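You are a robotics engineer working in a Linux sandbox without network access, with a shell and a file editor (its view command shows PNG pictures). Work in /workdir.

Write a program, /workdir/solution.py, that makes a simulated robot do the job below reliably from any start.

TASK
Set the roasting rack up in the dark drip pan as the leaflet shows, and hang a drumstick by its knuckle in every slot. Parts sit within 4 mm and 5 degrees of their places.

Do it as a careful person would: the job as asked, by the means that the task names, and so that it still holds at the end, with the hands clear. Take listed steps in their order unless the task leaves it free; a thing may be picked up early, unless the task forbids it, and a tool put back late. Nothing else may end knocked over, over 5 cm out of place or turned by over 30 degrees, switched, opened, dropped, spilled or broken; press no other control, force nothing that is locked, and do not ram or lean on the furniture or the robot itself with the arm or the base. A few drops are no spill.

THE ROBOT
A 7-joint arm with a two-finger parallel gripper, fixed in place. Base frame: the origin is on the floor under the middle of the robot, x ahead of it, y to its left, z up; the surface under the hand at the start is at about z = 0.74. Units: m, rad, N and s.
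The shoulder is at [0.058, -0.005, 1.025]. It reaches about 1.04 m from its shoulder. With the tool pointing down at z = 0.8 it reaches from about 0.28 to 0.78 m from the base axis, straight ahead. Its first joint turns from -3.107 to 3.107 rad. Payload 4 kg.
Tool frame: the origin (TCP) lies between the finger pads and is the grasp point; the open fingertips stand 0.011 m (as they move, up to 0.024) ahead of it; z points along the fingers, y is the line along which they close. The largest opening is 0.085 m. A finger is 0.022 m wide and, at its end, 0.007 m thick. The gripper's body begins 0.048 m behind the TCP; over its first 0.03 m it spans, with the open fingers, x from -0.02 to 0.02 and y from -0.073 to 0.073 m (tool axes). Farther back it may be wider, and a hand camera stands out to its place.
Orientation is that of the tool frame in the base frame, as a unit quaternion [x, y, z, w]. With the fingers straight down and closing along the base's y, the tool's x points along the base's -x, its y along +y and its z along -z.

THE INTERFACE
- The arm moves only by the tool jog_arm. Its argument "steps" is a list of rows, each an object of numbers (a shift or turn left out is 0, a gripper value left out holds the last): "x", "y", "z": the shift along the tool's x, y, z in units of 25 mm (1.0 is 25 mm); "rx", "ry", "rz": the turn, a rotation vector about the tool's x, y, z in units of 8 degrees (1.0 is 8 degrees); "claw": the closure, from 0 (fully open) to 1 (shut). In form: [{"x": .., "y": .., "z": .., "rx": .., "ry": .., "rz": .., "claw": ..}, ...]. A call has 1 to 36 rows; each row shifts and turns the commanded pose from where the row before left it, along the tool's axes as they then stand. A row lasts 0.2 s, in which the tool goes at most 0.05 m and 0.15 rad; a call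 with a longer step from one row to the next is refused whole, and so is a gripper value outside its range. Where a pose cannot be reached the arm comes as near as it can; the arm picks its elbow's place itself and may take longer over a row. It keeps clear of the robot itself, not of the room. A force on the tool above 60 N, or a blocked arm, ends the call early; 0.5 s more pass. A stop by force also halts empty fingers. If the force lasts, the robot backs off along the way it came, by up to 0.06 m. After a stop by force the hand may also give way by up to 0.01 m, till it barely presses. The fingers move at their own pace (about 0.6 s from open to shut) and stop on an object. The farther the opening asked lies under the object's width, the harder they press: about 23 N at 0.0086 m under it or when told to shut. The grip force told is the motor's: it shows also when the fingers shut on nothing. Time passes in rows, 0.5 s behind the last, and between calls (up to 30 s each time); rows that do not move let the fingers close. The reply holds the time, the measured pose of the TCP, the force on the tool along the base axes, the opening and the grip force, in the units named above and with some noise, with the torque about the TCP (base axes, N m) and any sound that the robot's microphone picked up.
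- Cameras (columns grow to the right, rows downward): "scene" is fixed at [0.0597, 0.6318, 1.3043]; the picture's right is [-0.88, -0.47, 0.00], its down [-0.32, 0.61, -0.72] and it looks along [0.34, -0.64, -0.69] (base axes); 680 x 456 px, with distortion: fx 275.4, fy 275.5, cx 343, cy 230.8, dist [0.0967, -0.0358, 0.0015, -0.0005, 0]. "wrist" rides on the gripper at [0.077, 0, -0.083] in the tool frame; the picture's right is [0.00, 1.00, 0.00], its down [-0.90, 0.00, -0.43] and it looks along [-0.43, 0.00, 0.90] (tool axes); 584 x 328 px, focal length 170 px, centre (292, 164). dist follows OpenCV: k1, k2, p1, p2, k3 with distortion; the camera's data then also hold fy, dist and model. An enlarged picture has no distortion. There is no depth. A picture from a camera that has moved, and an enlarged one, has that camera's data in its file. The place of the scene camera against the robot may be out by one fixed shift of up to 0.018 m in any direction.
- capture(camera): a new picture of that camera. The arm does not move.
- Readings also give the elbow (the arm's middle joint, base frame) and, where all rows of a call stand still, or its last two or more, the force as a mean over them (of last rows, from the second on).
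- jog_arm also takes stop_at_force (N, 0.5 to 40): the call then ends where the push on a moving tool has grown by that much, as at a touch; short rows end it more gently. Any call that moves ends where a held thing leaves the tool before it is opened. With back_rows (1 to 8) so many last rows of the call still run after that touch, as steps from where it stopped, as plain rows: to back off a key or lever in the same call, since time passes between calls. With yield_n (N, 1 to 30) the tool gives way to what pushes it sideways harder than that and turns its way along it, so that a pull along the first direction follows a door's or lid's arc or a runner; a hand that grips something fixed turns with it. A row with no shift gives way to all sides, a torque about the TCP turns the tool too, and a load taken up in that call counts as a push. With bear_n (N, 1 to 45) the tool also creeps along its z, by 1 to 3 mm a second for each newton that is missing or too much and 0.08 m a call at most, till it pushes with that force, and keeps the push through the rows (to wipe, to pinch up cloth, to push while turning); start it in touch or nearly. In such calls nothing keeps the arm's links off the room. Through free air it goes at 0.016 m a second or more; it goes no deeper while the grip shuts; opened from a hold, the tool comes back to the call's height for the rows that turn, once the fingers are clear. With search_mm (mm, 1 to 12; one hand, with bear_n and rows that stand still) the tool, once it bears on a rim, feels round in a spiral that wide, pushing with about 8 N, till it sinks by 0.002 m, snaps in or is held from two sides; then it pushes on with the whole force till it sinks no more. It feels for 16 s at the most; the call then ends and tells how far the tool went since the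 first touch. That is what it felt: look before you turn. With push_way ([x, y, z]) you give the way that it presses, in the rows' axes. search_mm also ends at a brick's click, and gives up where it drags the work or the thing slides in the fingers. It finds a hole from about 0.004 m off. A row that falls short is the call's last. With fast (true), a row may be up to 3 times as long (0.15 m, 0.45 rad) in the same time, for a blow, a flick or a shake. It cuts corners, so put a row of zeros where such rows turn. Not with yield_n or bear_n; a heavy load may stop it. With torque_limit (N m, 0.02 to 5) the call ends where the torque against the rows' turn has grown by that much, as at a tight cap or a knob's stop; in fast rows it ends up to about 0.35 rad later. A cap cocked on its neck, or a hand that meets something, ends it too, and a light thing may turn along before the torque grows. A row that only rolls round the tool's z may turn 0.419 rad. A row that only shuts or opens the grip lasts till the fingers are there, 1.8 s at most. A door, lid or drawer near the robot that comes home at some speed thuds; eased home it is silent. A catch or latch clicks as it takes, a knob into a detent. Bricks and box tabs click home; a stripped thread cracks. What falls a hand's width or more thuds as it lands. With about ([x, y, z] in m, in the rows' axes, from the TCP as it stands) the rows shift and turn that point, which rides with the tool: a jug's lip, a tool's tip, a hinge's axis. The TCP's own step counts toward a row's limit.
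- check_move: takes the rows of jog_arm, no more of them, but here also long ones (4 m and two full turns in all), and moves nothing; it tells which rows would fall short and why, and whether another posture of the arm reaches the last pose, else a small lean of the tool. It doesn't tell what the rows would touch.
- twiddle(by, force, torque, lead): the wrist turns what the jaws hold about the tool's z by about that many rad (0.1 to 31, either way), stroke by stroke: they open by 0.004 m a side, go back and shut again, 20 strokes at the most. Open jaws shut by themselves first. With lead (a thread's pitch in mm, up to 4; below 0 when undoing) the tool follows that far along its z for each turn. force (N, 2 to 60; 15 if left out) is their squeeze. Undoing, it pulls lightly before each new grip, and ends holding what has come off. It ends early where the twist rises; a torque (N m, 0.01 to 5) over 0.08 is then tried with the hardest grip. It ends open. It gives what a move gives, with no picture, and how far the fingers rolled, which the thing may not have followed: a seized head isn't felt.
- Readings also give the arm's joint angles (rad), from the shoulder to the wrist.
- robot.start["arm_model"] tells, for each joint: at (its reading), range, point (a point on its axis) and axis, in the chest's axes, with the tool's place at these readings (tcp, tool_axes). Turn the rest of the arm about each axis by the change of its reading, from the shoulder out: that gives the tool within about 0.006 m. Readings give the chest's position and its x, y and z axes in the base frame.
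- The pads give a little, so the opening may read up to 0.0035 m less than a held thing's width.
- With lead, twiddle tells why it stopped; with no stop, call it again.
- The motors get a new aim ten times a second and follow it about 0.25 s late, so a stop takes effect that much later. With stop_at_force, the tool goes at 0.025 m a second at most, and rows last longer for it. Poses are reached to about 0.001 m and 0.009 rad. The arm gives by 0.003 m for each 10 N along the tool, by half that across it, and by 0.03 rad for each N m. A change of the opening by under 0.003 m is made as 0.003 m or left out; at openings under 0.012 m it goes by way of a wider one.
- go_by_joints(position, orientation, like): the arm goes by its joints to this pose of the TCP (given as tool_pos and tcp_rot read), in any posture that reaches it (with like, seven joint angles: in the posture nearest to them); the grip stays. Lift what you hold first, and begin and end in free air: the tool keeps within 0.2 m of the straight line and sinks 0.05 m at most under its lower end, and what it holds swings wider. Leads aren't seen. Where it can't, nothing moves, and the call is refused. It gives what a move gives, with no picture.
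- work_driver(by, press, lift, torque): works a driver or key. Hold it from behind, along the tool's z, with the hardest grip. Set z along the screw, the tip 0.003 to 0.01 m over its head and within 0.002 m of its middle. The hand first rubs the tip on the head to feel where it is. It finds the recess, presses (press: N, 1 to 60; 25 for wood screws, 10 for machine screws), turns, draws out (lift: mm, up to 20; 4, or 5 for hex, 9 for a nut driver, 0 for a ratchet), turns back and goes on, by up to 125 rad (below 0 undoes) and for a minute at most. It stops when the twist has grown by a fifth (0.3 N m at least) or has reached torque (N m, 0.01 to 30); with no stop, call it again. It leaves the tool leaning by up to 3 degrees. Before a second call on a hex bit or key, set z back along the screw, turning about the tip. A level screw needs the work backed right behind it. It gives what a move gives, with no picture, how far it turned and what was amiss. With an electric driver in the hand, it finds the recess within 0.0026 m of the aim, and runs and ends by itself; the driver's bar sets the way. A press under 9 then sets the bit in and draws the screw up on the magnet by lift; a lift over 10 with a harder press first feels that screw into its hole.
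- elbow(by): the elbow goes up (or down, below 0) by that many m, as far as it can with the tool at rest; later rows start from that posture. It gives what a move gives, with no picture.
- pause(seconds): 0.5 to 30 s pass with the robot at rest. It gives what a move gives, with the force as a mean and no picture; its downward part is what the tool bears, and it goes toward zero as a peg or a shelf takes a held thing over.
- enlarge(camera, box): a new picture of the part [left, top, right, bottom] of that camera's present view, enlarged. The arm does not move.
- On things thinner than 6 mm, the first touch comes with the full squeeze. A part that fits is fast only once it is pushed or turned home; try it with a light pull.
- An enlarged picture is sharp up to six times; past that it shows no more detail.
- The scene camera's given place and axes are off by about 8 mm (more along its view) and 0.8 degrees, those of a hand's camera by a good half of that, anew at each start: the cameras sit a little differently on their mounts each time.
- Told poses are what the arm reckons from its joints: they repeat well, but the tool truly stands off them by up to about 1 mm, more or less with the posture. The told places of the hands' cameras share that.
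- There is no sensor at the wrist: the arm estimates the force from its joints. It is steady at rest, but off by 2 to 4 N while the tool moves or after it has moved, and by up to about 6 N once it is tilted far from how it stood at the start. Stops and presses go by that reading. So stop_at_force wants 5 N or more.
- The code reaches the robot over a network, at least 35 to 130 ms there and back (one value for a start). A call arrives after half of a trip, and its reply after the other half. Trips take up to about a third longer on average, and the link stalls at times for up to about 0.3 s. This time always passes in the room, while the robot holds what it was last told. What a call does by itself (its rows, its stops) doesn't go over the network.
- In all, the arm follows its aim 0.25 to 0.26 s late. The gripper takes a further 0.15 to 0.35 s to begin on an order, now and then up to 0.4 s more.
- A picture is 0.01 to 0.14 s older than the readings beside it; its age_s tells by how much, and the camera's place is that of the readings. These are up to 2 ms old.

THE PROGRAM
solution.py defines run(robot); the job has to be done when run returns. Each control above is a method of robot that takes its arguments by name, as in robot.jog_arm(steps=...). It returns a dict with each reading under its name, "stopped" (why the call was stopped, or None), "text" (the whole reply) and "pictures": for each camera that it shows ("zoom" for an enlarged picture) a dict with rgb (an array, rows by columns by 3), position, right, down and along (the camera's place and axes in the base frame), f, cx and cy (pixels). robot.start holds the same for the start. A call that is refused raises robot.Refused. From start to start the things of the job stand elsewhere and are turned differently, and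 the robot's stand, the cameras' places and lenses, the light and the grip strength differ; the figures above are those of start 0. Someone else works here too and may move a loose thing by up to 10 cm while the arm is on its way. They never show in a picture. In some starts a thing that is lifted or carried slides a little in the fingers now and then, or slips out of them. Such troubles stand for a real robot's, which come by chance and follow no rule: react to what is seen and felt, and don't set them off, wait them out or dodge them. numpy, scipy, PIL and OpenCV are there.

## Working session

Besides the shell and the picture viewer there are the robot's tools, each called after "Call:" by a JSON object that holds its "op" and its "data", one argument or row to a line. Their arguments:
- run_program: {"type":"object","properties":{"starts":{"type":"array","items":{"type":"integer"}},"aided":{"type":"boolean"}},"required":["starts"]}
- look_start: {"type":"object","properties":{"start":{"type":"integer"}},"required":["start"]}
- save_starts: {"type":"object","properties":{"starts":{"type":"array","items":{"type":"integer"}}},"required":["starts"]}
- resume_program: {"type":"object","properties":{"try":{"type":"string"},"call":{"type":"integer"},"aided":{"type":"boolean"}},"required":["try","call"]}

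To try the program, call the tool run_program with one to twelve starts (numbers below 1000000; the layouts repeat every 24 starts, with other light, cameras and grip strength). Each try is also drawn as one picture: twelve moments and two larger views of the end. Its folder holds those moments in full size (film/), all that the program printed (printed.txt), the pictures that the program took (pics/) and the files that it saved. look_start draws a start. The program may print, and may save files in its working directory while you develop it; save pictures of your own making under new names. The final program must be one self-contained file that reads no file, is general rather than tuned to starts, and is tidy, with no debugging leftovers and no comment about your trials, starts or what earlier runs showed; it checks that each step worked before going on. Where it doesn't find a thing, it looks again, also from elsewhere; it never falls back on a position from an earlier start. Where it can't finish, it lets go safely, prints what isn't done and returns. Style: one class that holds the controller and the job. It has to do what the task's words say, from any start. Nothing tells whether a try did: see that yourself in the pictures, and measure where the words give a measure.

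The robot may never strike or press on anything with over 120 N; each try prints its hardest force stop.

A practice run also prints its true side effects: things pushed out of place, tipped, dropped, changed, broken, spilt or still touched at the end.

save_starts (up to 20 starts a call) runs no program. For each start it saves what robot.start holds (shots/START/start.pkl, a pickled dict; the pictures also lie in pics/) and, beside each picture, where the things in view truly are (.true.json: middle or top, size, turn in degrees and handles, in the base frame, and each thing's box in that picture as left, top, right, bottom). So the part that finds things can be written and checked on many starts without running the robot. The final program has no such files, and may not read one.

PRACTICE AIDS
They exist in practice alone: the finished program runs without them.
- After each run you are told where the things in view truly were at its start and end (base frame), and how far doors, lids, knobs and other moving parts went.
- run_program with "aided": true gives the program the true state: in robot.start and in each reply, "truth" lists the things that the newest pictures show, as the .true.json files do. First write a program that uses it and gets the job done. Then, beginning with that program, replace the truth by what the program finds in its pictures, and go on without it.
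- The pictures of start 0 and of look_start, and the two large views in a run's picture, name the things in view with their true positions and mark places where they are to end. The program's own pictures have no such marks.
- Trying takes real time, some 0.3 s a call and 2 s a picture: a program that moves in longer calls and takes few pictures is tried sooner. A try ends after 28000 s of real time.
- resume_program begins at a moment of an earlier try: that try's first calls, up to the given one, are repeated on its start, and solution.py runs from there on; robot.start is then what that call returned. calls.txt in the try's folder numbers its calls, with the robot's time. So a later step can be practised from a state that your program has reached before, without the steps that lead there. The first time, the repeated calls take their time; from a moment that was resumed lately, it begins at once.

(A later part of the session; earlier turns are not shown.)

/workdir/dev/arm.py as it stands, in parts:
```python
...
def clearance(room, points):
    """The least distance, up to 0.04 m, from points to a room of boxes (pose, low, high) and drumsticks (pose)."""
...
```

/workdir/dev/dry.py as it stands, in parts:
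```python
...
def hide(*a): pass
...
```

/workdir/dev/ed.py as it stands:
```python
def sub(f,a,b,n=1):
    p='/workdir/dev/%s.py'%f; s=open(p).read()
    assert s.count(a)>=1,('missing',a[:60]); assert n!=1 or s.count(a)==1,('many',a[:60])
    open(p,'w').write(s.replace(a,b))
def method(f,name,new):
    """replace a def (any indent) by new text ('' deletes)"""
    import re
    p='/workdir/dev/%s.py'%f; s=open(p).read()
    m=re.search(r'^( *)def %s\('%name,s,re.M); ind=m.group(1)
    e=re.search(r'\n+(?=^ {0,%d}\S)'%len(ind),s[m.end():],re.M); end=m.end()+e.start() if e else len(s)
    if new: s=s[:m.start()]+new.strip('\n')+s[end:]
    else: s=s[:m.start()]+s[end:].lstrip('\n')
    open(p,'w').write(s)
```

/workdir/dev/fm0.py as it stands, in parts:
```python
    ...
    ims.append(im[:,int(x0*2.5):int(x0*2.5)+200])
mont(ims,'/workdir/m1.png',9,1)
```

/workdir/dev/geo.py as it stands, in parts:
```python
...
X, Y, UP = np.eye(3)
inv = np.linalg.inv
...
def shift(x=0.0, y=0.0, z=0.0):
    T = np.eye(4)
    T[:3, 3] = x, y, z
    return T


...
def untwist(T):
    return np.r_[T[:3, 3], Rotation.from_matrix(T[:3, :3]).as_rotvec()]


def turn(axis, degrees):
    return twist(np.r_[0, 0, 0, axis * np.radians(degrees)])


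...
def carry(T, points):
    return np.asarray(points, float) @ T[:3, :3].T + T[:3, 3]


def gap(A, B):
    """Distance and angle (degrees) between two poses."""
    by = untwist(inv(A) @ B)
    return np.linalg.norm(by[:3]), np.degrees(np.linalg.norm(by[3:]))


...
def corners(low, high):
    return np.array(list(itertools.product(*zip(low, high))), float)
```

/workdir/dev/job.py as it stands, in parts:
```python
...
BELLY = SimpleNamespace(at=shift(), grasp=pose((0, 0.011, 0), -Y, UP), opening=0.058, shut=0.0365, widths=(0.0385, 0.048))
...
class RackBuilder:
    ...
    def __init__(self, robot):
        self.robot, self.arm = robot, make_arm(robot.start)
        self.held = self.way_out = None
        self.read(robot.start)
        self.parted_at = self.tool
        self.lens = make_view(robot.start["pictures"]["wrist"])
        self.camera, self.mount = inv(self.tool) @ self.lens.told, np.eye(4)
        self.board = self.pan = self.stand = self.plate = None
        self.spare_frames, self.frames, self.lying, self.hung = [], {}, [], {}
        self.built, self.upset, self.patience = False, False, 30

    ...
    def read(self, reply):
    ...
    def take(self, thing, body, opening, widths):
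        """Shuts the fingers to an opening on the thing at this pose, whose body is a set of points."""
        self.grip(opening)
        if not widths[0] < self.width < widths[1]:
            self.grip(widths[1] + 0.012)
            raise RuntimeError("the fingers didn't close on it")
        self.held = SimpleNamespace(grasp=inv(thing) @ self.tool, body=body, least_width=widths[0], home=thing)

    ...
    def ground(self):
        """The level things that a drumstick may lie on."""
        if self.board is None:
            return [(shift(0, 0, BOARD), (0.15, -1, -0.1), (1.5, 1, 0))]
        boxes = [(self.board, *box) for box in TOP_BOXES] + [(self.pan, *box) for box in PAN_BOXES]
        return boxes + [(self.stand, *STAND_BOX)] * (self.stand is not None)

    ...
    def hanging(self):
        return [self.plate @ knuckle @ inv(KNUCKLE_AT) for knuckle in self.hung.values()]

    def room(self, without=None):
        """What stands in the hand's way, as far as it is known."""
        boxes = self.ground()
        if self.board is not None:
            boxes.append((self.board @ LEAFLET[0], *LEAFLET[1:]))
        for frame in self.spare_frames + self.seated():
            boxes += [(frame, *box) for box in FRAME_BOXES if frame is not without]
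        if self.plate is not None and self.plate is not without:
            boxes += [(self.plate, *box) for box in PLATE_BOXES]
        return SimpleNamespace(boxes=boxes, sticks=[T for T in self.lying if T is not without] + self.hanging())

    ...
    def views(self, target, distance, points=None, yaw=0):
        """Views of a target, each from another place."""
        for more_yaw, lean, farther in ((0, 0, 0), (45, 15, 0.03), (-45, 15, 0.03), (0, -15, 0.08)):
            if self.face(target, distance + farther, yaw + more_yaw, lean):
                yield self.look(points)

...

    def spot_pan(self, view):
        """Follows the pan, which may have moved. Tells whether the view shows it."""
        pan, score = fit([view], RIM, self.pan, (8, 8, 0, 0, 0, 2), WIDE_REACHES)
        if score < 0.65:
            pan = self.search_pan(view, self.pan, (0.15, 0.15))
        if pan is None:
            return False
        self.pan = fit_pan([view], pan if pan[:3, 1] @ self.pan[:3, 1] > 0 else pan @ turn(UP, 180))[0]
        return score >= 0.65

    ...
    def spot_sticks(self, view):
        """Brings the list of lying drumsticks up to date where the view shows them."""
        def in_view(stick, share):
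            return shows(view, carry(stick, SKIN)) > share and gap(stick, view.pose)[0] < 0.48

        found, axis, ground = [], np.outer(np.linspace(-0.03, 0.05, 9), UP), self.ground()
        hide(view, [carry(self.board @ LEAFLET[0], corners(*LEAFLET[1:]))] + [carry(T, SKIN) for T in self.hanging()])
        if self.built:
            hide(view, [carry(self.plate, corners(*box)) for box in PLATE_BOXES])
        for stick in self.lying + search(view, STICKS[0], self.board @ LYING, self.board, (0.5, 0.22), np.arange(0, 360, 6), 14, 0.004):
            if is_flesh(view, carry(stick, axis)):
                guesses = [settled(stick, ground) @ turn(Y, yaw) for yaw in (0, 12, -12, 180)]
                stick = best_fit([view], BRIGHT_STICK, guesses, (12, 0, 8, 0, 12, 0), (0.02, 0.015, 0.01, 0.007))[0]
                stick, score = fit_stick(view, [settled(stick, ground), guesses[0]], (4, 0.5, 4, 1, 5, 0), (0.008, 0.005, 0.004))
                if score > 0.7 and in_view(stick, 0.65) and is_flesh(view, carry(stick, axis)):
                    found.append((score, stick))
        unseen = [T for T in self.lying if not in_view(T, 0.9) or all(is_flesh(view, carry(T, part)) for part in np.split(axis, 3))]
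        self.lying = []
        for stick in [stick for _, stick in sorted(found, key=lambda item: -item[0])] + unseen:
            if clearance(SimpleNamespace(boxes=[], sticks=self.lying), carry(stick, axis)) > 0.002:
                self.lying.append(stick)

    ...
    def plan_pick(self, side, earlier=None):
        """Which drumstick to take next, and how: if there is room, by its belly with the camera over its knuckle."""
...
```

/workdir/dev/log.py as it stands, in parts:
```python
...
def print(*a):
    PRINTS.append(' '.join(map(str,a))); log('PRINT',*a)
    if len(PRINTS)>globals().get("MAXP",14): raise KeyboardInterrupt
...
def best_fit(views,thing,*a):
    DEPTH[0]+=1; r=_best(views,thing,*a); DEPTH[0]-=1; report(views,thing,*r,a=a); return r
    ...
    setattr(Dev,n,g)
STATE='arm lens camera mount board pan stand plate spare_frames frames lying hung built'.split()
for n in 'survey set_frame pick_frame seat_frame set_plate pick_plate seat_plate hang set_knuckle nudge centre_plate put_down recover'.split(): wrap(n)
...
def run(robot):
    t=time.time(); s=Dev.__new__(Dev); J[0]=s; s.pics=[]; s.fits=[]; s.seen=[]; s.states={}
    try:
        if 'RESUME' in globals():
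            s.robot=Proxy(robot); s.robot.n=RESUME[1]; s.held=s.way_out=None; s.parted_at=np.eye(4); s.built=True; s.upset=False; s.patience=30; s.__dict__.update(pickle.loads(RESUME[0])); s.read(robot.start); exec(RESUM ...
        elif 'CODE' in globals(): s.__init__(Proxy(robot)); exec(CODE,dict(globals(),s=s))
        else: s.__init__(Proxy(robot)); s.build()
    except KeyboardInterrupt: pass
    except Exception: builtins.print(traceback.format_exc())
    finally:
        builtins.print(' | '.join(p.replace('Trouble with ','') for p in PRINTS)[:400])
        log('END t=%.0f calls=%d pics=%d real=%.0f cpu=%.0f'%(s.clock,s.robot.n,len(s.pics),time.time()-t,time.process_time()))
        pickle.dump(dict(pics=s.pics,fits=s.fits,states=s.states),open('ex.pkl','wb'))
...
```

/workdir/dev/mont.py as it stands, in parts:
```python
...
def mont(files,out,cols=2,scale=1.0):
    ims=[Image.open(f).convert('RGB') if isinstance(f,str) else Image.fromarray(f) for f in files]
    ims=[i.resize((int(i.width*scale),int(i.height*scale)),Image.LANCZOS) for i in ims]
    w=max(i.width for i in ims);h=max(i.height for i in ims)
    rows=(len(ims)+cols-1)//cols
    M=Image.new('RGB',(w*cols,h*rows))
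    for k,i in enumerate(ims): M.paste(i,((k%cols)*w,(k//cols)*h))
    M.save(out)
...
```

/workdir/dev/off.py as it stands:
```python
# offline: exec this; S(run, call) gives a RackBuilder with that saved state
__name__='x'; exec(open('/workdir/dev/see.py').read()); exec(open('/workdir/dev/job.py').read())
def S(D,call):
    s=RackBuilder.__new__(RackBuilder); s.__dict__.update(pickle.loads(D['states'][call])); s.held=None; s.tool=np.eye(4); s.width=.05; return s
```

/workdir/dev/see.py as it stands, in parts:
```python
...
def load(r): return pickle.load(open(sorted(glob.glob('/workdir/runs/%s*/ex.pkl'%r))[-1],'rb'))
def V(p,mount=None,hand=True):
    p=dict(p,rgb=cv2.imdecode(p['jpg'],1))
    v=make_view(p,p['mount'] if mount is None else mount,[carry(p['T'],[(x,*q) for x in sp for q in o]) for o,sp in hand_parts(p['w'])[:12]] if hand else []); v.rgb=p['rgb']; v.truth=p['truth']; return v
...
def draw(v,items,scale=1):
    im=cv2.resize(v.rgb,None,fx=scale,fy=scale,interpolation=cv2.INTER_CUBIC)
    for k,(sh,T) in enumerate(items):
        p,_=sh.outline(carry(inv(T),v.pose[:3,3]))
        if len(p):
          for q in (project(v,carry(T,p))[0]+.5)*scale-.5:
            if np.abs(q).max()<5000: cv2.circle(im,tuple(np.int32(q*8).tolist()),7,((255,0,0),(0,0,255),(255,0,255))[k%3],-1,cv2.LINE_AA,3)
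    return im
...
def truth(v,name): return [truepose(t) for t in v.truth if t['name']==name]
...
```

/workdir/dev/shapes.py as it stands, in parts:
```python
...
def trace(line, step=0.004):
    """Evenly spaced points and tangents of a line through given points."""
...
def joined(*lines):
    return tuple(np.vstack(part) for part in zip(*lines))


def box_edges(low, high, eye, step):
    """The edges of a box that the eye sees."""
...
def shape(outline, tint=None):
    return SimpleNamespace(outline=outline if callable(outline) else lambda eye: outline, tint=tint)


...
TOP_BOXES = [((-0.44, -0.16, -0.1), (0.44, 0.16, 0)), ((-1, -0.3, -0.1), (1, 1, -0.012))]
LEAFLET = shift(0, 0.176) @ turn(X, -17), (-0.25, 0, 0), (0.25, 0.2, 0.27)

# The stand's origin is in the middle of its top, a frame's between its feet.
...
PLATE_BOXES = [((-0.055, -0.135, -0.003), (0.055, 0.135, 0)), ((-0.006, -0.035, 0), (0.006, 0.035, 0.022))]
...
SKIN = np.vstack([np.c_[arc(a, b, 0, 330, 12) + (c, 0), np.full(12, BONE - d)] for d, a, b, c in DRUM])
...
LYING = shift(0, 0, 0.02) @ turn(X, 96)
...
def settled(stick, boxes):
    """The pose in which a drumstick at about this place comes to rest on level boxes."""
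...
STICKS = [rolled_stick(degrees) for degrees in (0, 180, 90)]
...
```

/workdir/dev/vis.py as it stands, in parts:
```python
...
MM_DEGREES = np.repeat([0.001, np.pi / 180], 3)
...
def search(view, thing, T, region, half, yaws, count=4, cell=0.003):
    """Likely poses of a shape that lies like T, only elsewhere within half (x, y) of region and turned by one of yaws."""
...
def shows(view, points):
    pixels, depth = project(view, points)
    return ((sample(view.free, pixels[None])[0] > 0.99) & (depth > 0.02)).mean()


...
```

```bash
cd /workdir && for n in 75 82; do echo "== $n"; awk '/DROP at \[57. 78|DROP at \[ *57\.|-59\. +77/{f=1} f' runs/039_start$n/log.txt | grep -vE "fit .*KNUCKLE|follow_plate" | head -40 | cut -c1-110; done; python - <<'E'
exec(open('/workdir/dev/off.py').read())
for r in('039_start75','039_start82'):
    D=load(r); p=D['pics'][-1]; st=S(D,max(D['states'])); 
    seen={}
    for p in D['pics'][-60:]:
        for t in p['truth'] or []:
            if 'leaf' in t['name'] or t['name']=='chicken drumstick' and t['centre'][2]<.81: seen[(t['name'],tuple(t['centre']))]=t
    for t in seen.values(): print(r,t['name'],carry(inv(st.board),t['centre'])*1000,t['yaw']+45,t['tilt'],t.get('size'))
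E
```

```text
== 75
    DROP at [57. 78. 72.] lean 73
    still held
set_knuckle [1.0, 0.084] t=535 call=307
nudge [0.028, 0.017] t=544 call=313
    pinch w 21.6 F 23.0
nudge [0.028, 0.017] t=586 call=332
    pinch w 21.6 F 20.9
hang [1.0, 0.028] t=606 call=343
    pick [215.  39.  20.] handy lean 14
    sticks 83 3 true 3 [0, 0, 0]
    pick [215.  39.  20.] handy lean 14
    took w 41.7 F 31.0
    fit 84 STICK measure_stick 0.84 [ 1.1 -2.4 -1.6  3.7 -0.9 -0.6] 
    inhand [ 0.6 -4.4 -0.8 -4.4 -1.2 -0.3]
    plan tilt 10 roll -50 m 0.46
    DROP at [119.  50. 160.] lean 76
PRINT Trouble with a drumstick: (drop)
recover [] t=640 call=360
    MOVED chicken drumstick [0.743, 0.362, 0.766] 6.0 105
    knuckles -1,84:35.7/-2 -1,28:35.6/-1 -1,-28:35.9/-0 -1,-84:36.0/-1 1,84:36.1/1
hang [1.0, 0.028] t=657 call=374
    sticks 96 2 true 3 [1, 1, 224]
    sticks 97 2 true 3 [3, 2, 223]
    sticks 98 2 true 3 [1, 1, 224]
    sticks 99 2 true 3 [1, 2, 224]
    sticks 100 2 true 3 [1, 2, 224]
    sticks 101 2 true 3 [1, 2, 224]
    sticks 102 2 true 3 [1, 2, 224]
    sticks 103 2 true 3 [1, 2, 224]
    sticks 104 2 true 3 [2, 1, 224]
    sticks 105 2 true 3 [3, 2, 223]
    sticks 106 2 true 3 [3, 2, 223]
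    sticks 107 2 true 3 [1, 2, 223]
    sticks 108 2 true 3 [1, 2, 223]
    sticks 109 2 true 3 [1, 2, 223]
    sticks 110 2 true 3 [1, 2, 223]
    sticks 111 2 true 3 [1, 2, 223]
    sticks 112 2 true 3 [1, 0, 225]
    sticks 113 2 true 3 [1, 1, 224]
    sticks 114 2 true 3 [2, 1, 225]
== 82
    DROP at [-59.  77.  69.] lean 75
    still held
set_knuckle [-1.0, 0.084] t=843 call=366
nudge [0.028, 0.017] t=856 call=372
    pinch w 21.8 F 17.5
nudge [0.028, 0.017] t=874 call=383
    pinch w 21.8 F 17.7
hang [-1.0, 0.028] t=893 call=394
    sticks 142 5 true 7 [0, 303, 246, 0, 2, 0, 0]
    sticks 143 5 true 7 [0, 303, 246, 0, 2, 0, 0]
    sticks 144 5 true 7 [1, 303, 245, 0, 2, 0, 0]
    sticks 145 5 true 7 [1, 303, 245, 0, 2, 0, 0]
    sticks 146 5 true 7 [1, 302, 245, 1, 1, 1, 0]
    sticks 147 5 true 7 [1, 302, 245, 2, 1, 3, 0]
    sticks 148 5 true 7 [1, 303, 245, 1, 0, 1, 0]
    sticks 149 5 true 7 [1, 302, 245, 1, 0, 1, 1]
    sticks 150 5 true 7 [1, 302, 245, 1, 0, 1, 1]
    sticks 151 5 true 7 [1, 302, 245, 1, 0, 1, 1]
    sticks 152 5 true 7 [1, 302, 245, 1, 0, 1, 1]
    sticks 153 5 true 7 [1, 302, 245, 1, 0, 1, 1]
    sticks 154 5 true 7 [1, 303, 245, 2, 0, 0, 0]
    sticks 155 5 true 7 [1, 303, 245, 2, 0, 0, 0]
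    sticks 156 5 true 7 [1, 302, 245, 1, 1, 2, 2]
    sticks 157 5 true 7 [0, 303, 246, 0, 0, 0, 0]
    sticks 158 5 true 7 [1, 303, 246, 0, 0, 0, 0]
    sticks 159 5 true 7 [1, 303, 246, 0, 0, 0, 0]
    sticks 160 5 true 7 [1, 303, 246, 0, 1, 0, 0]
    pick [-213. -112.   20.] handy lean 10
    sticks 161 5 true 7 [0, 303, 246, 0, 1, 0, 0]
    pick [-212. -113.   20.] handy lean 10
    took w 43.2 F 21.9
    fit 162 STICK measure_stick 0.90 [-0.3  0.6 -0.9  0.3 -0.7  0.8] 
    inhand [ 0.1 -0.9 -0.2 -3.8 -0.1  0.8]
    plan tilt 10 roll -10 m 0.31
    fit 163 STICK measure_stick 0.97 [ 0.8 -1.3 -0.3 -2.1 -1.1  1.1] 
    inhand [ 0.1 -2.   1.1 -5.6  0.2  0.9]
    plan tilt 10 roll -10 m 0.30
    fit 164 STICK measure_stick 0.98 [ 0.5  0.3 -0.2 -0.5 -1.8  1.5] 
    inhand [ 0.2 -0.   1.  -4.1  0.1  1.4]
set_knuckle [-1.0, 0.028] t=1055 call=455
039_start75 chicken drumstick [123.28 151.19  14.  ] 51.0 105 [0.046, 0.041, 0.123]
039_start75 drumstick rack leaflet [-45.11 364.03 121.  ] -1.0 0 [0.42, 0.193, 0.265]
039_start82 chicken drumstick [-80.48 243.39   6.98] -108.0 97 [0.046, 0.041, 0.123]
039_start82 chicken drumstick [-125.75  137.51   13.98] 177.0 105 [0.046, 0.041, 0.123]
039_start82 drumstick rack leaflet [  4.42 349.89 120.98] -6.0 0 [0.42, 0.193, 0.265]
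```

```bash
cd /workdir && python - <<'E'
exec(open('/workdir/dev/off.py').read())
ims=[]
for r,ks in(('039_start75',(96,97,99,112)),('039_start82',(142,143,145,158,160))):
    D=load(r); st=S(D,max(D['states']))
    for k in ks:
        v=V(D['pics'][k]); hide(v,[carry(st.board@LEAFLET[0],corners(*LEAFLET[1:]))]+[carry(st.plate,corners(*b)) for b in PLATE_BOXES])
        im=(v.rgb*(.55+.45*v.free[...,None])).astype(np.uint8); cv2.putText(im,str(k),(4,16),0,.55,(255,255,0),2); ims.append(im)
mont(ims,'/workdir/m1.png',3,1)
E
```

```text
(no output)
```

View /workdir/m1.png

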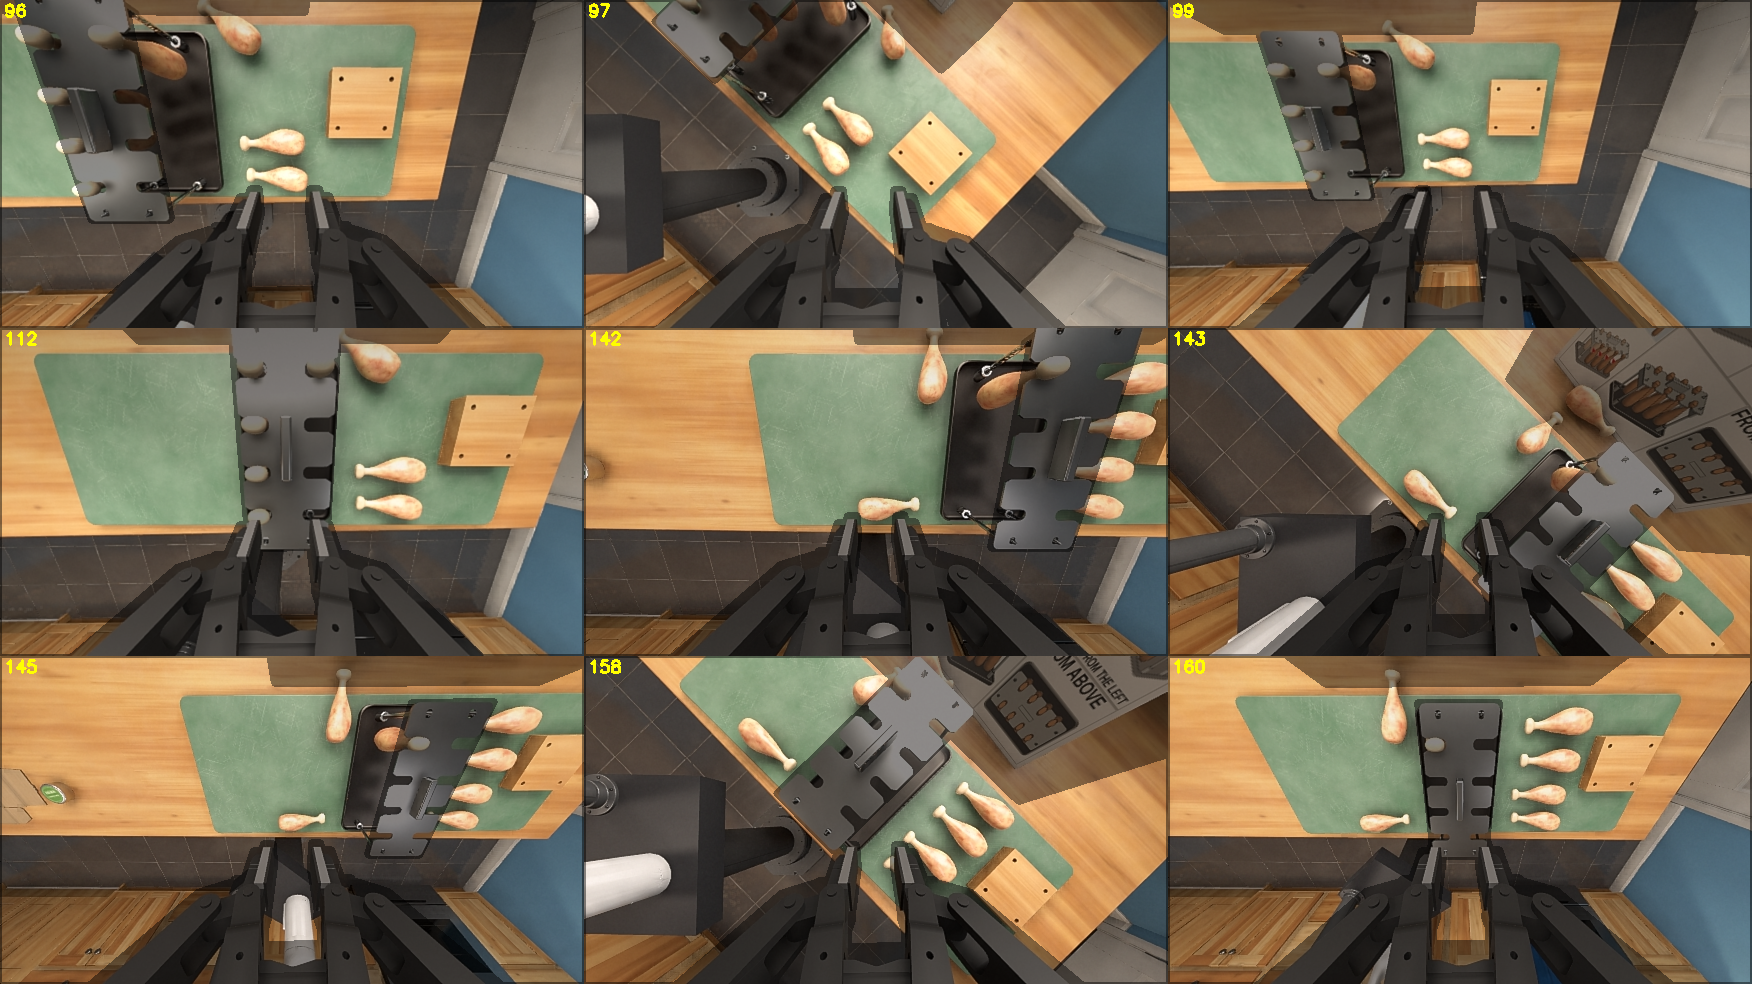

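```bash
cd /workdir && cat > dev/lf0.py <<'E'
exec(open('/workdir/dev/off.py').read())
out={}
for f in sorted(glob.glob('/workdir/runs/0[2-4]*/ex.pkl')):
    n=int(f.split('start')[1].split('/')[0])
    if n%24 in out: continue
    D=pickle.load(open(f,'rb'))
    if not D.get('states') or len(D['pics'])<60: continue
    st=S(D,min(D['states'])); L=[(k,t) for k,p in enumerate(D['pics']) for t in p['truth'] or [] if 'leaf' in t['name']]
    if not L or st.board is None: continue
    t=L[0][1]; T=shift(*t['centre'][:2],.74)@turn(UP,t['yaw']); e=untwist(inv(st.board)@T)/MM_DEGREES
    print(n,e[[0,1,5]].round(),t['size'],len(L))
    ks=sorted(L,key=lambda kt:-shows(V(D['pics'][kt[0]]),carry(T,corners((-.21,-.096,0),(.21,-.096,.1)))))[:2]
    out[n%24]=(n,st.board,T,[D['pics'][k] for k,_ in ks])
pickle.dump(out,open('/workdir/dev/lf.pkl','wb'))
ims=[]
for n,B,T,ps in list(out.values())[:6]:
    v=V(ps[0]); ims.append(draw(v,[(shape(joined(*box_edges((-.21,-.0965,0),(.21,.0965,.265),np.array((0,-1,1)),.006))),T)]))
mont(ims,'/workdir/m1.png',3,1)
E
python dev/lf0.py
```

```text
1 [  4. 352.  15.] [0.42, 0.193, 0.265] 131
2 [-52. 333.  15.] [0.42, 0.193, 0.265] 59
3 [-45. 365.  -0.] [0.42, 0.193, 0.265] 43
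4 [-82. 286.   4.] [0.42, 0.193, 0.265] 49
5 [ 61. 338.   6.] [0.42, 0.193, 0.265] 284
0 [  1. 296.   3.] [0.42, 0.193, 0.265] 227
6 [ -0. 309.  -8.] [0.42, 0.193, 0.265] 357
31 [-20. 315. -10.] [0.42, 0.193, 0.265] 126
32 [-105.  342.   13.] [0.42, 0.193, 0.265] 84
33 [-108.  331.   -2.] [0.42, 0.193, 0.265] 92
35 [103. 278.   1.] [0.42, 0.193, 0.265] 141
58 [  2. 348.  -7.] [0.42, 0.193, 0.265] 80
```

View /workdir/m1.png

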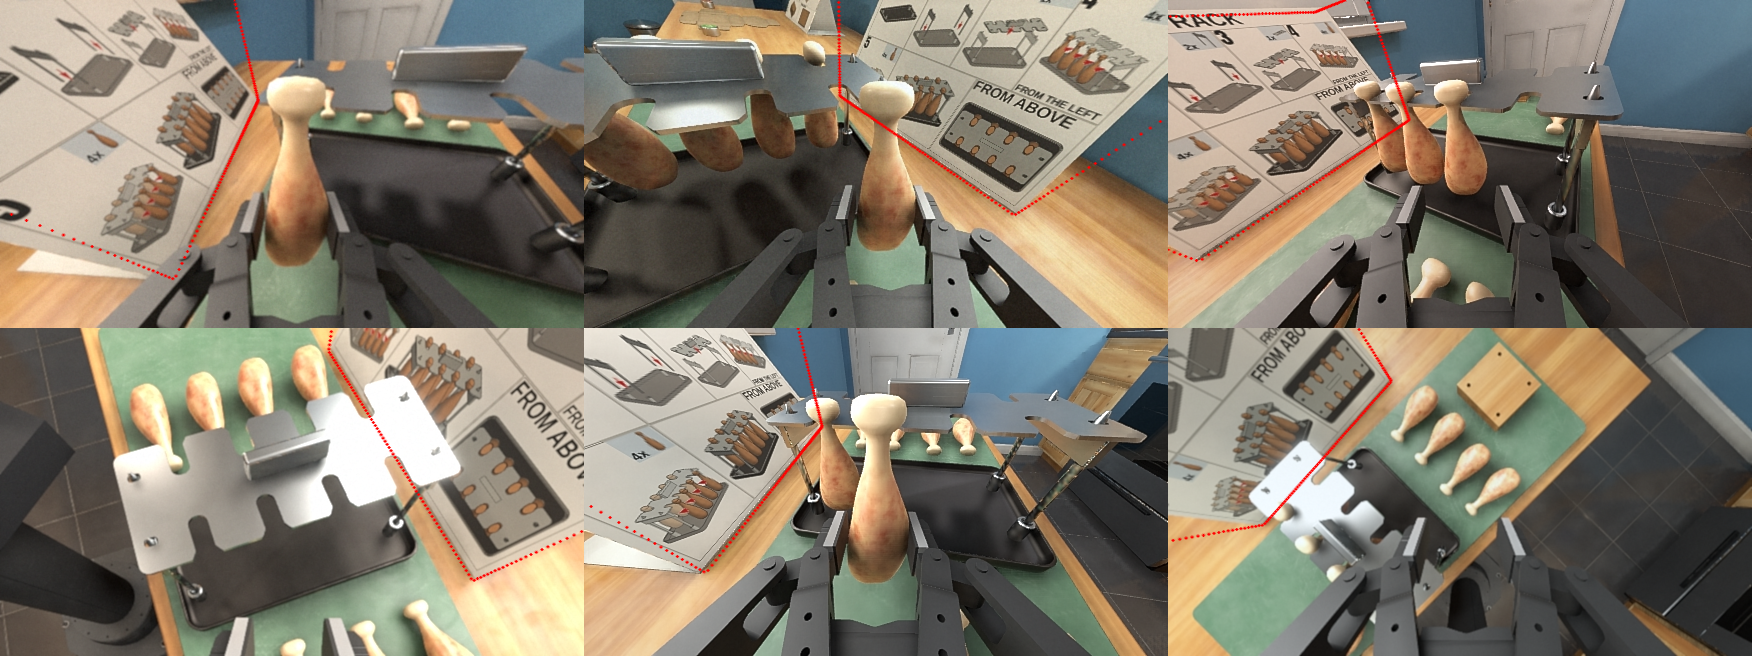

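```bash
cd /workdir && cat > dev/lf1.py <<'E'
exec(open('/workdir/dev/off.py').read())
import time
def mk(h): return shape(trace(carry(turn(X,-20),[(-.21,0,h),(-.21,0,0),(.21,0,0),(.21,0,h)]),.008),tint=(-.5,0,1.2))
FOOT=mk(.1)
done=set()
for f in sorted(glob.glob('/workdir/runs/0[34]*/ex.pkl')):
    n=int(f.split('start')[1].split('/')[0])
    if n%24 in done: continue
    D=pickle.load(open(f,'rb'))
    if not D.get('states') or len(D['pics'])<60: continue
    done.add(n%24)
    st=S(D,max(D['states'])); L=[(k,t) for k,p in enumerate(D['pics']) for t in p['truth'] or [] if 'leaf' in t['name']]
    t=L[0][1]; T=shift(*t['centre'][:2],.74)@turn(UP,t['yaw'])@shift(0,-.0965)
    pts=carry(T,FOOT.outline(UP)[0]); c=[]
    for k,p in enumerate(D['pics']):
        if p['f']<200 and p['T'][2,3]>.95:
            v=V(p)
            if st.plate is not None and k>25: hide(v,[carry(st.plate,corners(*PLATE_BOXES[0]))])
            c.append((shows(v,pts),k,v))
    for sh,k,v in sorted(c,key=lambda x:-x[0])[:3]:
        t0=time.time()
        G=[st.board@shift(x,y,-.012)@turn(UP,a) for x in np.arange(-.12,.121,.03) for y in np.arange(.19,.29,.02) for a in range(-16,17,8)]
        F,s=best_fit([v],FOOT,G,(15,15,0,0,0,4),(.02,.01,.005,.003))
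        print(n,k,'%.2f %.2f'%(sh,s),(untwist(inv(T)@F)/MM_DEGREES)[[0,1,5]].round(),'%.1fs'%(time.time()-t0),end=' | ')
    print()
E
python dev/lf1.py
```

```text
48 32 0.96 0.84 [-1.  2.  0.] 0.6s | 48 34 0.96 0.82 [-1.  2.  0.] 0.6s | 48 36 0.96 0.82 [-0.  2.  0.] 0.6s | 
50 118 0.77 0.91 [-2.  3.  0.] 0.6s | 50 30 0.66 0.88 [0. 2. 0.] 0.6s | 50 32 0.66 0.88 [1. 3. 0.] 0.6s | 
51 29 0.71 0.94 [-3.  5. -0.] 0.6s | 51 133 0.70 0.93 [-4.  5. -0.] 0.6s | 51 73 0.69 0.21 [-74. -92.   1.] 0.6s | 
54 30 0.90 0.88 [-1.  2.  0.] 0.6s | 54 32 0.90 0.88 [-1.  2.  0.] 0.6s | 54 58 0.90 0.88 [-1.  2.  0.] 0.6s | 
55 4 0.99 0.78 [-8. 21.  0.] 0.6s | 55 34 0.84 0.90 [-2.  2.  0.] 0.6s | 55 36 0.84 0.92 [-0.  2.  0.] 0.5s | 
56 76 0.74 0.87 [-1.  4. -0.] 0.6s | 56 30 0.73 0.87 [-0.  4. -0.] 0.6s | 56 32 0.73 0.87 [-1.  4. -0.] 0.6s | 
57 32 0.81 0.95 [1. 2. 0.] 0.6s | 57 34 0.81 0.97 [2. 2. 0.] 0.6s | 57 76 0.81 0.97 [1. 2. 0.] 0.6s | 
59 0 0.95 0.91 [-2. 12. -0.] 0.5s | 59 22 0.90 0.37 [-4.  2. -0.] 0.5s | 59 3 0.73 1.00 [-15.  13.  -0.] 0.2s | 
73 2 0.90 0.90 [ 3.  7. -0.] 0.5s | 73 118 0.87 0.89 [-3.  5.  0.] 0.6s | 73 32 0.52 0.95 [-1.  3. -0.] 0.5s | 
76 32 0.96 0.85 [ 1.  2. -0.] 0.6s | 76 34 0.96 0.82 [ 1.  2. -0.] 0.6s | 76 129 0.96 0.82 [-1.  2. -0.] 0.6s | 
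77 137 0.96 0.90 [-3.  2. -0.] 0.6s | 77 183 0.96 0.91 [-1.  3. -0.] 0.6s | 77 80 0.95 0.89 [-1.  2. -0.] 0.6s | 
82 183 0.90 0.66 [-17.   3.  -0.] 0.6s | 82 210 0.90 0.63 [ 2.  3. -0.] 0.6s | 82 383 0.90 0.63 [-17.   2.  -1.] 0.6s | 
```

```bash
cd /workdir && python - <<'E'
import sys,re; sys.path.insert(0,'/workdir/dev')
from ed import *
sub('shapes',"""LEAFLET = shift(0, 0.176) @ turn(X, -17), (-0.25, 0, 0), (0.25, 0.2, 0.27)
""","""LEAFLET_ZONE = shift(0, 0.176) @ turn(X, -17), (-0.32, 0, 0), (0.32, 0.2, 0.27)

# The leaflet's origin is in the middle of its lower edge, from which its face leans back.
LEAFLET_LEAN, LEAFLET_BOX = turn(X, -20), ((-0.23, -0.008, 0), (0.23, 0.2, 0.29))
LEAFLET = shape(trace(carry(LEAFLET_LEAN, [(-0.21, 0, 0.1), (-0.21, 0, 0), (0.21, 0, 0), (0.21, 0, 0.1)]), 0.008), tint=(-0.5, 0, 1.2))
""")
sub('job',"self.board = self.pan = self.stand = self.plate = None","self.board = self.pan = self.stand = self.plate = self.leaflet = None")
sub('job',"""        if self.board is not None:
            boxes.append((self.board @ LEAFLET[0], *LEAFLET[1:]))
""","""        if self.board is not None:
            boxes.append(self.leaflet_box())
""")
sub('job',"""    def room(self, without=None):""","""    def leaflet_box(self):
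        \"\"\"The room that the leaflet takes or, till it has been looked for, may take.\"\"\"
        if self.leaflet is None:
            return self.board @ LEAFLET_ZONE[0], *LEAFLET_ZONE[1:]
        return self.leaflet @ LEAFLET_LEAN, *LEAFLET_BOX

    def room(self, without=None):""")
sub('job',"""        hide(view, [carry(self.board @ LEAFLET[0], corners(*LEAFLET[1:]))] + [carry(T, SKIN) for T in self.hanging()])
""","""        leaflet, *box = self.leaflet_box()
        hide(view, [carry(leaflet, corners(*box))] + [carry(T, SKIN) for T in self.hanging()])
""")
sub('job',"""        for stick in self.lying + search(view, STICKS[0], self.board @ LYING, self.board, (0.5, 0.22), np.arange(0, 360, 6), 14, 0.004):
""","""        likely = search(view, STICKS[0], self.board @ LYING, self.board @ shift(0, 0.045), (0.55, 0.255), np.arange(0, 360, 6), 14, 0.004)
        for stick in self.lying + likely:
""")
sub('job',"""    def spot_pan(self, view):""","""    def find_leaflet(self):
        \"\"\"Looks where the leaflet stands, so that what has fallen before it can be seen and reached.\"\"\"
        places = itertools.product(np.arange(-0.12, 0.13, 0.03), np.arange(0.19, 0.29, 0.02), range(-16, 17, 8))
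        guesses = [self.board @ shift(x, y, -0.012) @ turn(UP, yaw) for x, y, yaw in places]
        for view in self.views(self.board @ shift(0, 0.17), 0.36):
            hide(view, [carry(self.plate, corners(*PLATE_BOXES[0]))] if self.built else [])
            leaflet, score = best_fit([view], LEAFLET, guesses, (15, 15, 0, 0, 0, 4), (0.02, 0.01, 0.005, 0.003))
            if score > 0.6 and shows(view, carry(leaflet, LEAFLET.outline(UP)[0])) > 0.6:
                self.leaflet = leaflet
                return

    def spot_pan(self, view):""")
sub('log',"TRUE={","TRUE={'LEAFLET':'none',")
sub('log',"STATE='arm ","STATE='leaflet arm ")
sub('log',"s.built=True;","s.built=True; s.leaflet=None;")
sub('off',"s.__dict__.update(","s.leaflet=None; s.__dict__.update(")
E
cat > dev/lf2.py <<'E'
exec(open('/workdir/dev/off.py').read())
for r,ks in(('039_start75',range(96,115)),('039_start82',range(142,161))):
    D=load(r); c=[c for c in D['states'] if c<=D['pics'][ks[0]]['call']]; s=S(D,max(c))
    t=[t for p in D['pics'] for t in p['truth'] or [] if 'leaf' in t['name']][0]; s.leaflet=shift(*t['centre'][:2],.74)@turn(UP,t['yaw'])@shift(0,-.0965)
    for k in ks:
        s.lying=[]; v=V(D['pics'][k]); s.spot_sticks(v); ts=[T for T in truth(v,'chicken drumstick') if T[2,3]<.8]
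        far=[T for T in ts if carry(inv(s.board),T[:3,3])[1]>.118 and abs(abs(carry(inv(s.board),T[:3,3])[0])-.21)>.03]
        print(k,[('%.2f'%shows(v,carry(T,SKIN)),min([(round(1000*gap(T,A)[0]),round(np.degrees(np.arccos(T[:3,2]@A[:3,2])))) for A in s.lying],default=None)) for T in far],'false',[np.rint(1000*carry(inv(s.board),A[:3,3])) for A in s.lying if min([gap(T,A)[0] for T in ts],default=1)>.02])
    for T in far:
        s.lying=[T]
        try: p=s.plan_pick(1); print(carry(inv(s.board),T[:3,3]),p.handy,p.hold is BELLY)
        except RuntimeError as e: print(carry(inv(s.board),T[:3,3]),e)
E
python dev/lf2.py
```

```text
96 [('0.79', (36, 154))] false [array([137., 141.,  19.])]
97 [('0.84', (223, 135))] false []
98 [('1.00', (39, 154))] false [array([139., 140.,  19.])]
99 [('1.00', (38, 155))] false [array([137., 139.,  20.])]
100 [('0.00', None)] false []
101 [('0.03', None)] false []
102 [('0.00', None)] false []
103 [('0.20', None)] false []
104 [('0.94', (224, 135))] false []
105 [('0.66', (224, 135))] false []
106 [('1.00', (36, 155))] false [array([137., 141.,  18.])]
107 [('1.00', (224, 135))] false []
108 [('0.02', None)] false []
109 [('0.00', None)] false []
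110 [('0.00', None)] false []
111 [('0.20', None)] false []
112 [('0.73', (36, 155))] false [array([137., 140.,  20.])]
113 [('1.00', (37, 154))] false [array([138., 141.,  20.])]
114 [('0.59', (225, 135))] false []
[0.11 0.16 0.02] no drumstick is in reach
142 [('0.00', (136, 73)), ('0.87', (1, 4))] false []
143 [('0.20', (137, 75)), ('1.00', (2, 4))] false []
144 [('0.00', (136, 72)), ('1.00', (1, 4))] false []
145 [('0.02', (379, 154)), ('1.00', (245, 82))] false []
146 [('0.00', (303, 23)), ('0.00', (340, 96))] false []
147 [('0.00', (303, 23)), ('0.00', (340, 96))] false []
148 [('0.00', (304, 23)), ('0.00', (341, 96))] false []
149 [('0.15', (303, 23)), ('0.22', (340, 96))] false []
150 [('0.00', (137, 72)), ('0.85', (2, 4))] false []
151 [('0.18', (137, 72)), ('1.00', (2, 4))] false []
152 [('0.00', (380, 153)), ('0.00', (246, 81))] false []
153 [('0.03', (135, 72)), ('1.00', (1, 6))] false []
154 [('0.02', (303, 23)), ('0.37', (341, 96))] false []
155 [('0.20', (304, 22)), ('0.00', (341, 96))] false []
156 [('0.30', (302, 23)), ('0.00', (339, 96))] false []
157 [('0.00', (136, 76)), ('0.86', (2, 5))] false []
158 [('0.00', (304, 23)), ('0.47', (246, 81))] false []
159 [('0.09', (137, 76)), ('1.00', (2, 5))] false []
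160 [('0.02', (134, 76)), ('1.00', (3, 5))] false []
[-0.06  0.24  0.01] no drumstick is in reach
[-0.13  0.12  0.02] True True
```

```bash
cd /workdir && cat > dev/lf3.py <<'E'
exec(open('/workdir/dev/off.py').read())
import time
rng=np.random.default_rng(0)
for r in('039_start75','039_start82','037_start59'):
    D=load(r); c=[c for c in D['states'] if len(pickle.loads(D['states'][c])['hung'])==4]; s=S(D,max(c) if c else max(D['states']))
    t=[t for p in D['pics'] for t in p['truth'] or [] if 'leaf' in t['name']][0]; s.leaflet=shift(*t['centre'][:2],.74)@turn(UP,t['yaw'])@shift(0,-.0965)
    print(r,(untwist(inv(s.board)@s.leaflet)/MM_DEGREES).round())
    for y in(.2,.17,.14,.1,0,-.1,-.14):
        row=''
        for x in(-.3,-.2,-.15,-.12,.12,.15,.2,.26):
            for yaw in(0,60,120,180,240,300):
                T=settled(s.board@shift(x,y)@turn(UP,yaw)@LYING,s.ground()); s.lying=[]
                if clearance(SimpleNamespace(boxes=[b for b in s.room().boxes[len(s.ground()):]],sticks=s.hanging()),carry(T,SKIN))<0: row+=' '; continue
                s.lying=[T]
                try: p=s.plan_pick(1); row+='h' if p.handy else 'b' if p.hold is BELLY else 's'
                except RuntimeError as e: row+='X'
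            row+='|'
        print('%5.2f'%y,row,flush=True)
E
time python dev/lf3.py
```

```text
039_start75 [-45. 268. -12.   0.   0.  -0.]
 0.20 bbXbbX|bbX sX|bXX XX|bXX Xb|XXX XX|bXX XX|bXXbXX|bXXbXb|
 0.17 bbsbbs|bbsbbb|bsbbsb|sXbXsb|ssXXXX|bssbXs|bsbbsb|bXbbXb|
 0.14 hhXbbh|hhbbbh|hhbbsh|X bsbh|XhbsXb|hhXbXs|hXbbXh|bXbbXb|
 0.10 hhhbbh|hhhbhh|hhbbhh|X bXhh|XhbXbb|hhbbbh|hhbbhh|hbbXbh|
 0.00 hhhhhh|hhhhhh|hhhhhh|X  Xhh|XhhXbb|hhhhhh|hhhhhh|shhshh|
-0.10 hhhhhh|hhhhhh|hhhhhh|sh Xhh|shhXbb|hhhhhh|hhhhhh|hhhhhh|
-0.14 hhhhhh|hhhhhh|hhhhhh|shbXhh|shhsbh|hhhhhh|hhhhhh|hhhhhh|
039_start82 [ -8. 253. -12.   0.   0.  -7.]
 0.20 hhbbbh|hhh hh|hhb hh|hbb hh| X   X| X    |      |bXXb s|
 0.17 hhhbbh|hhhbhh|hhhbhh|hbbbhh|shs XX|bhb Xb|bsb sb|bsbbXb|
 0.14 hhhhhh|hhhhhh|hhhhhh|Xbbshh|Xhbsbb|hhbbhh|hhbbhh|hXbbXh|
 0.10 hhhhhh|hhhhhh|hhhhhh|X hXhh|XhhXbb|hhhbhh|hhbbhh|Xhbshh|
 0.00 hhhhhh|hhhhhh|hhhhhh|X  Xhh|XhhXbb|hhhhhh|hhhhhh|shhXhh|
-0.10 hhhhhh|hhhhhh|hhhhhh|sh Xhh|shhXbb|hhhhhh|hhhhhh|hhhhhh|
-0.14 hhhhhh|hhhhhh|hhhhhh|sh Xhh|shhsbh|hhhhhh|hhhhhh|hhhhhh|
037_start59 [105. 182. -12.   0.   0.   1.]
 0.20 bbXbbX|bXXbXX|s  X  |      |      |      |      |      |
 0.17 bbsbbs|bhbbsb|ss Xs |      |      |      |      |      |
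 0.14 hhXbbh|hhhbbh|hh bXh|    bh|Xh   b|hh   b|hX   h|hX   h|
 0.10 hhhbhh|hhhbhh|hhbbhh|X b hh|XhbXbb|hhbbbh|hhbbhh|hbbsbh|
 0.00 hhhhhh|hhhhhh|hhhhhh|X  Xhh|XhhXbb|hhhhhh|hhhhhh|shhXhh|
-0.10 hhhhhh|hhhhhh|hhhhhh|sb Xhh|shhXbb|hhhhhh|hhhhhh|hhhhhh|
-0.14 hhhhhh|hhhhhh|hhhhhh|shbXhh|shhsbh|hhhhhh|hhhhhh|hhhhhh|
real	3m56.138s
user	3m55.538s
sys	0m0.659s
```

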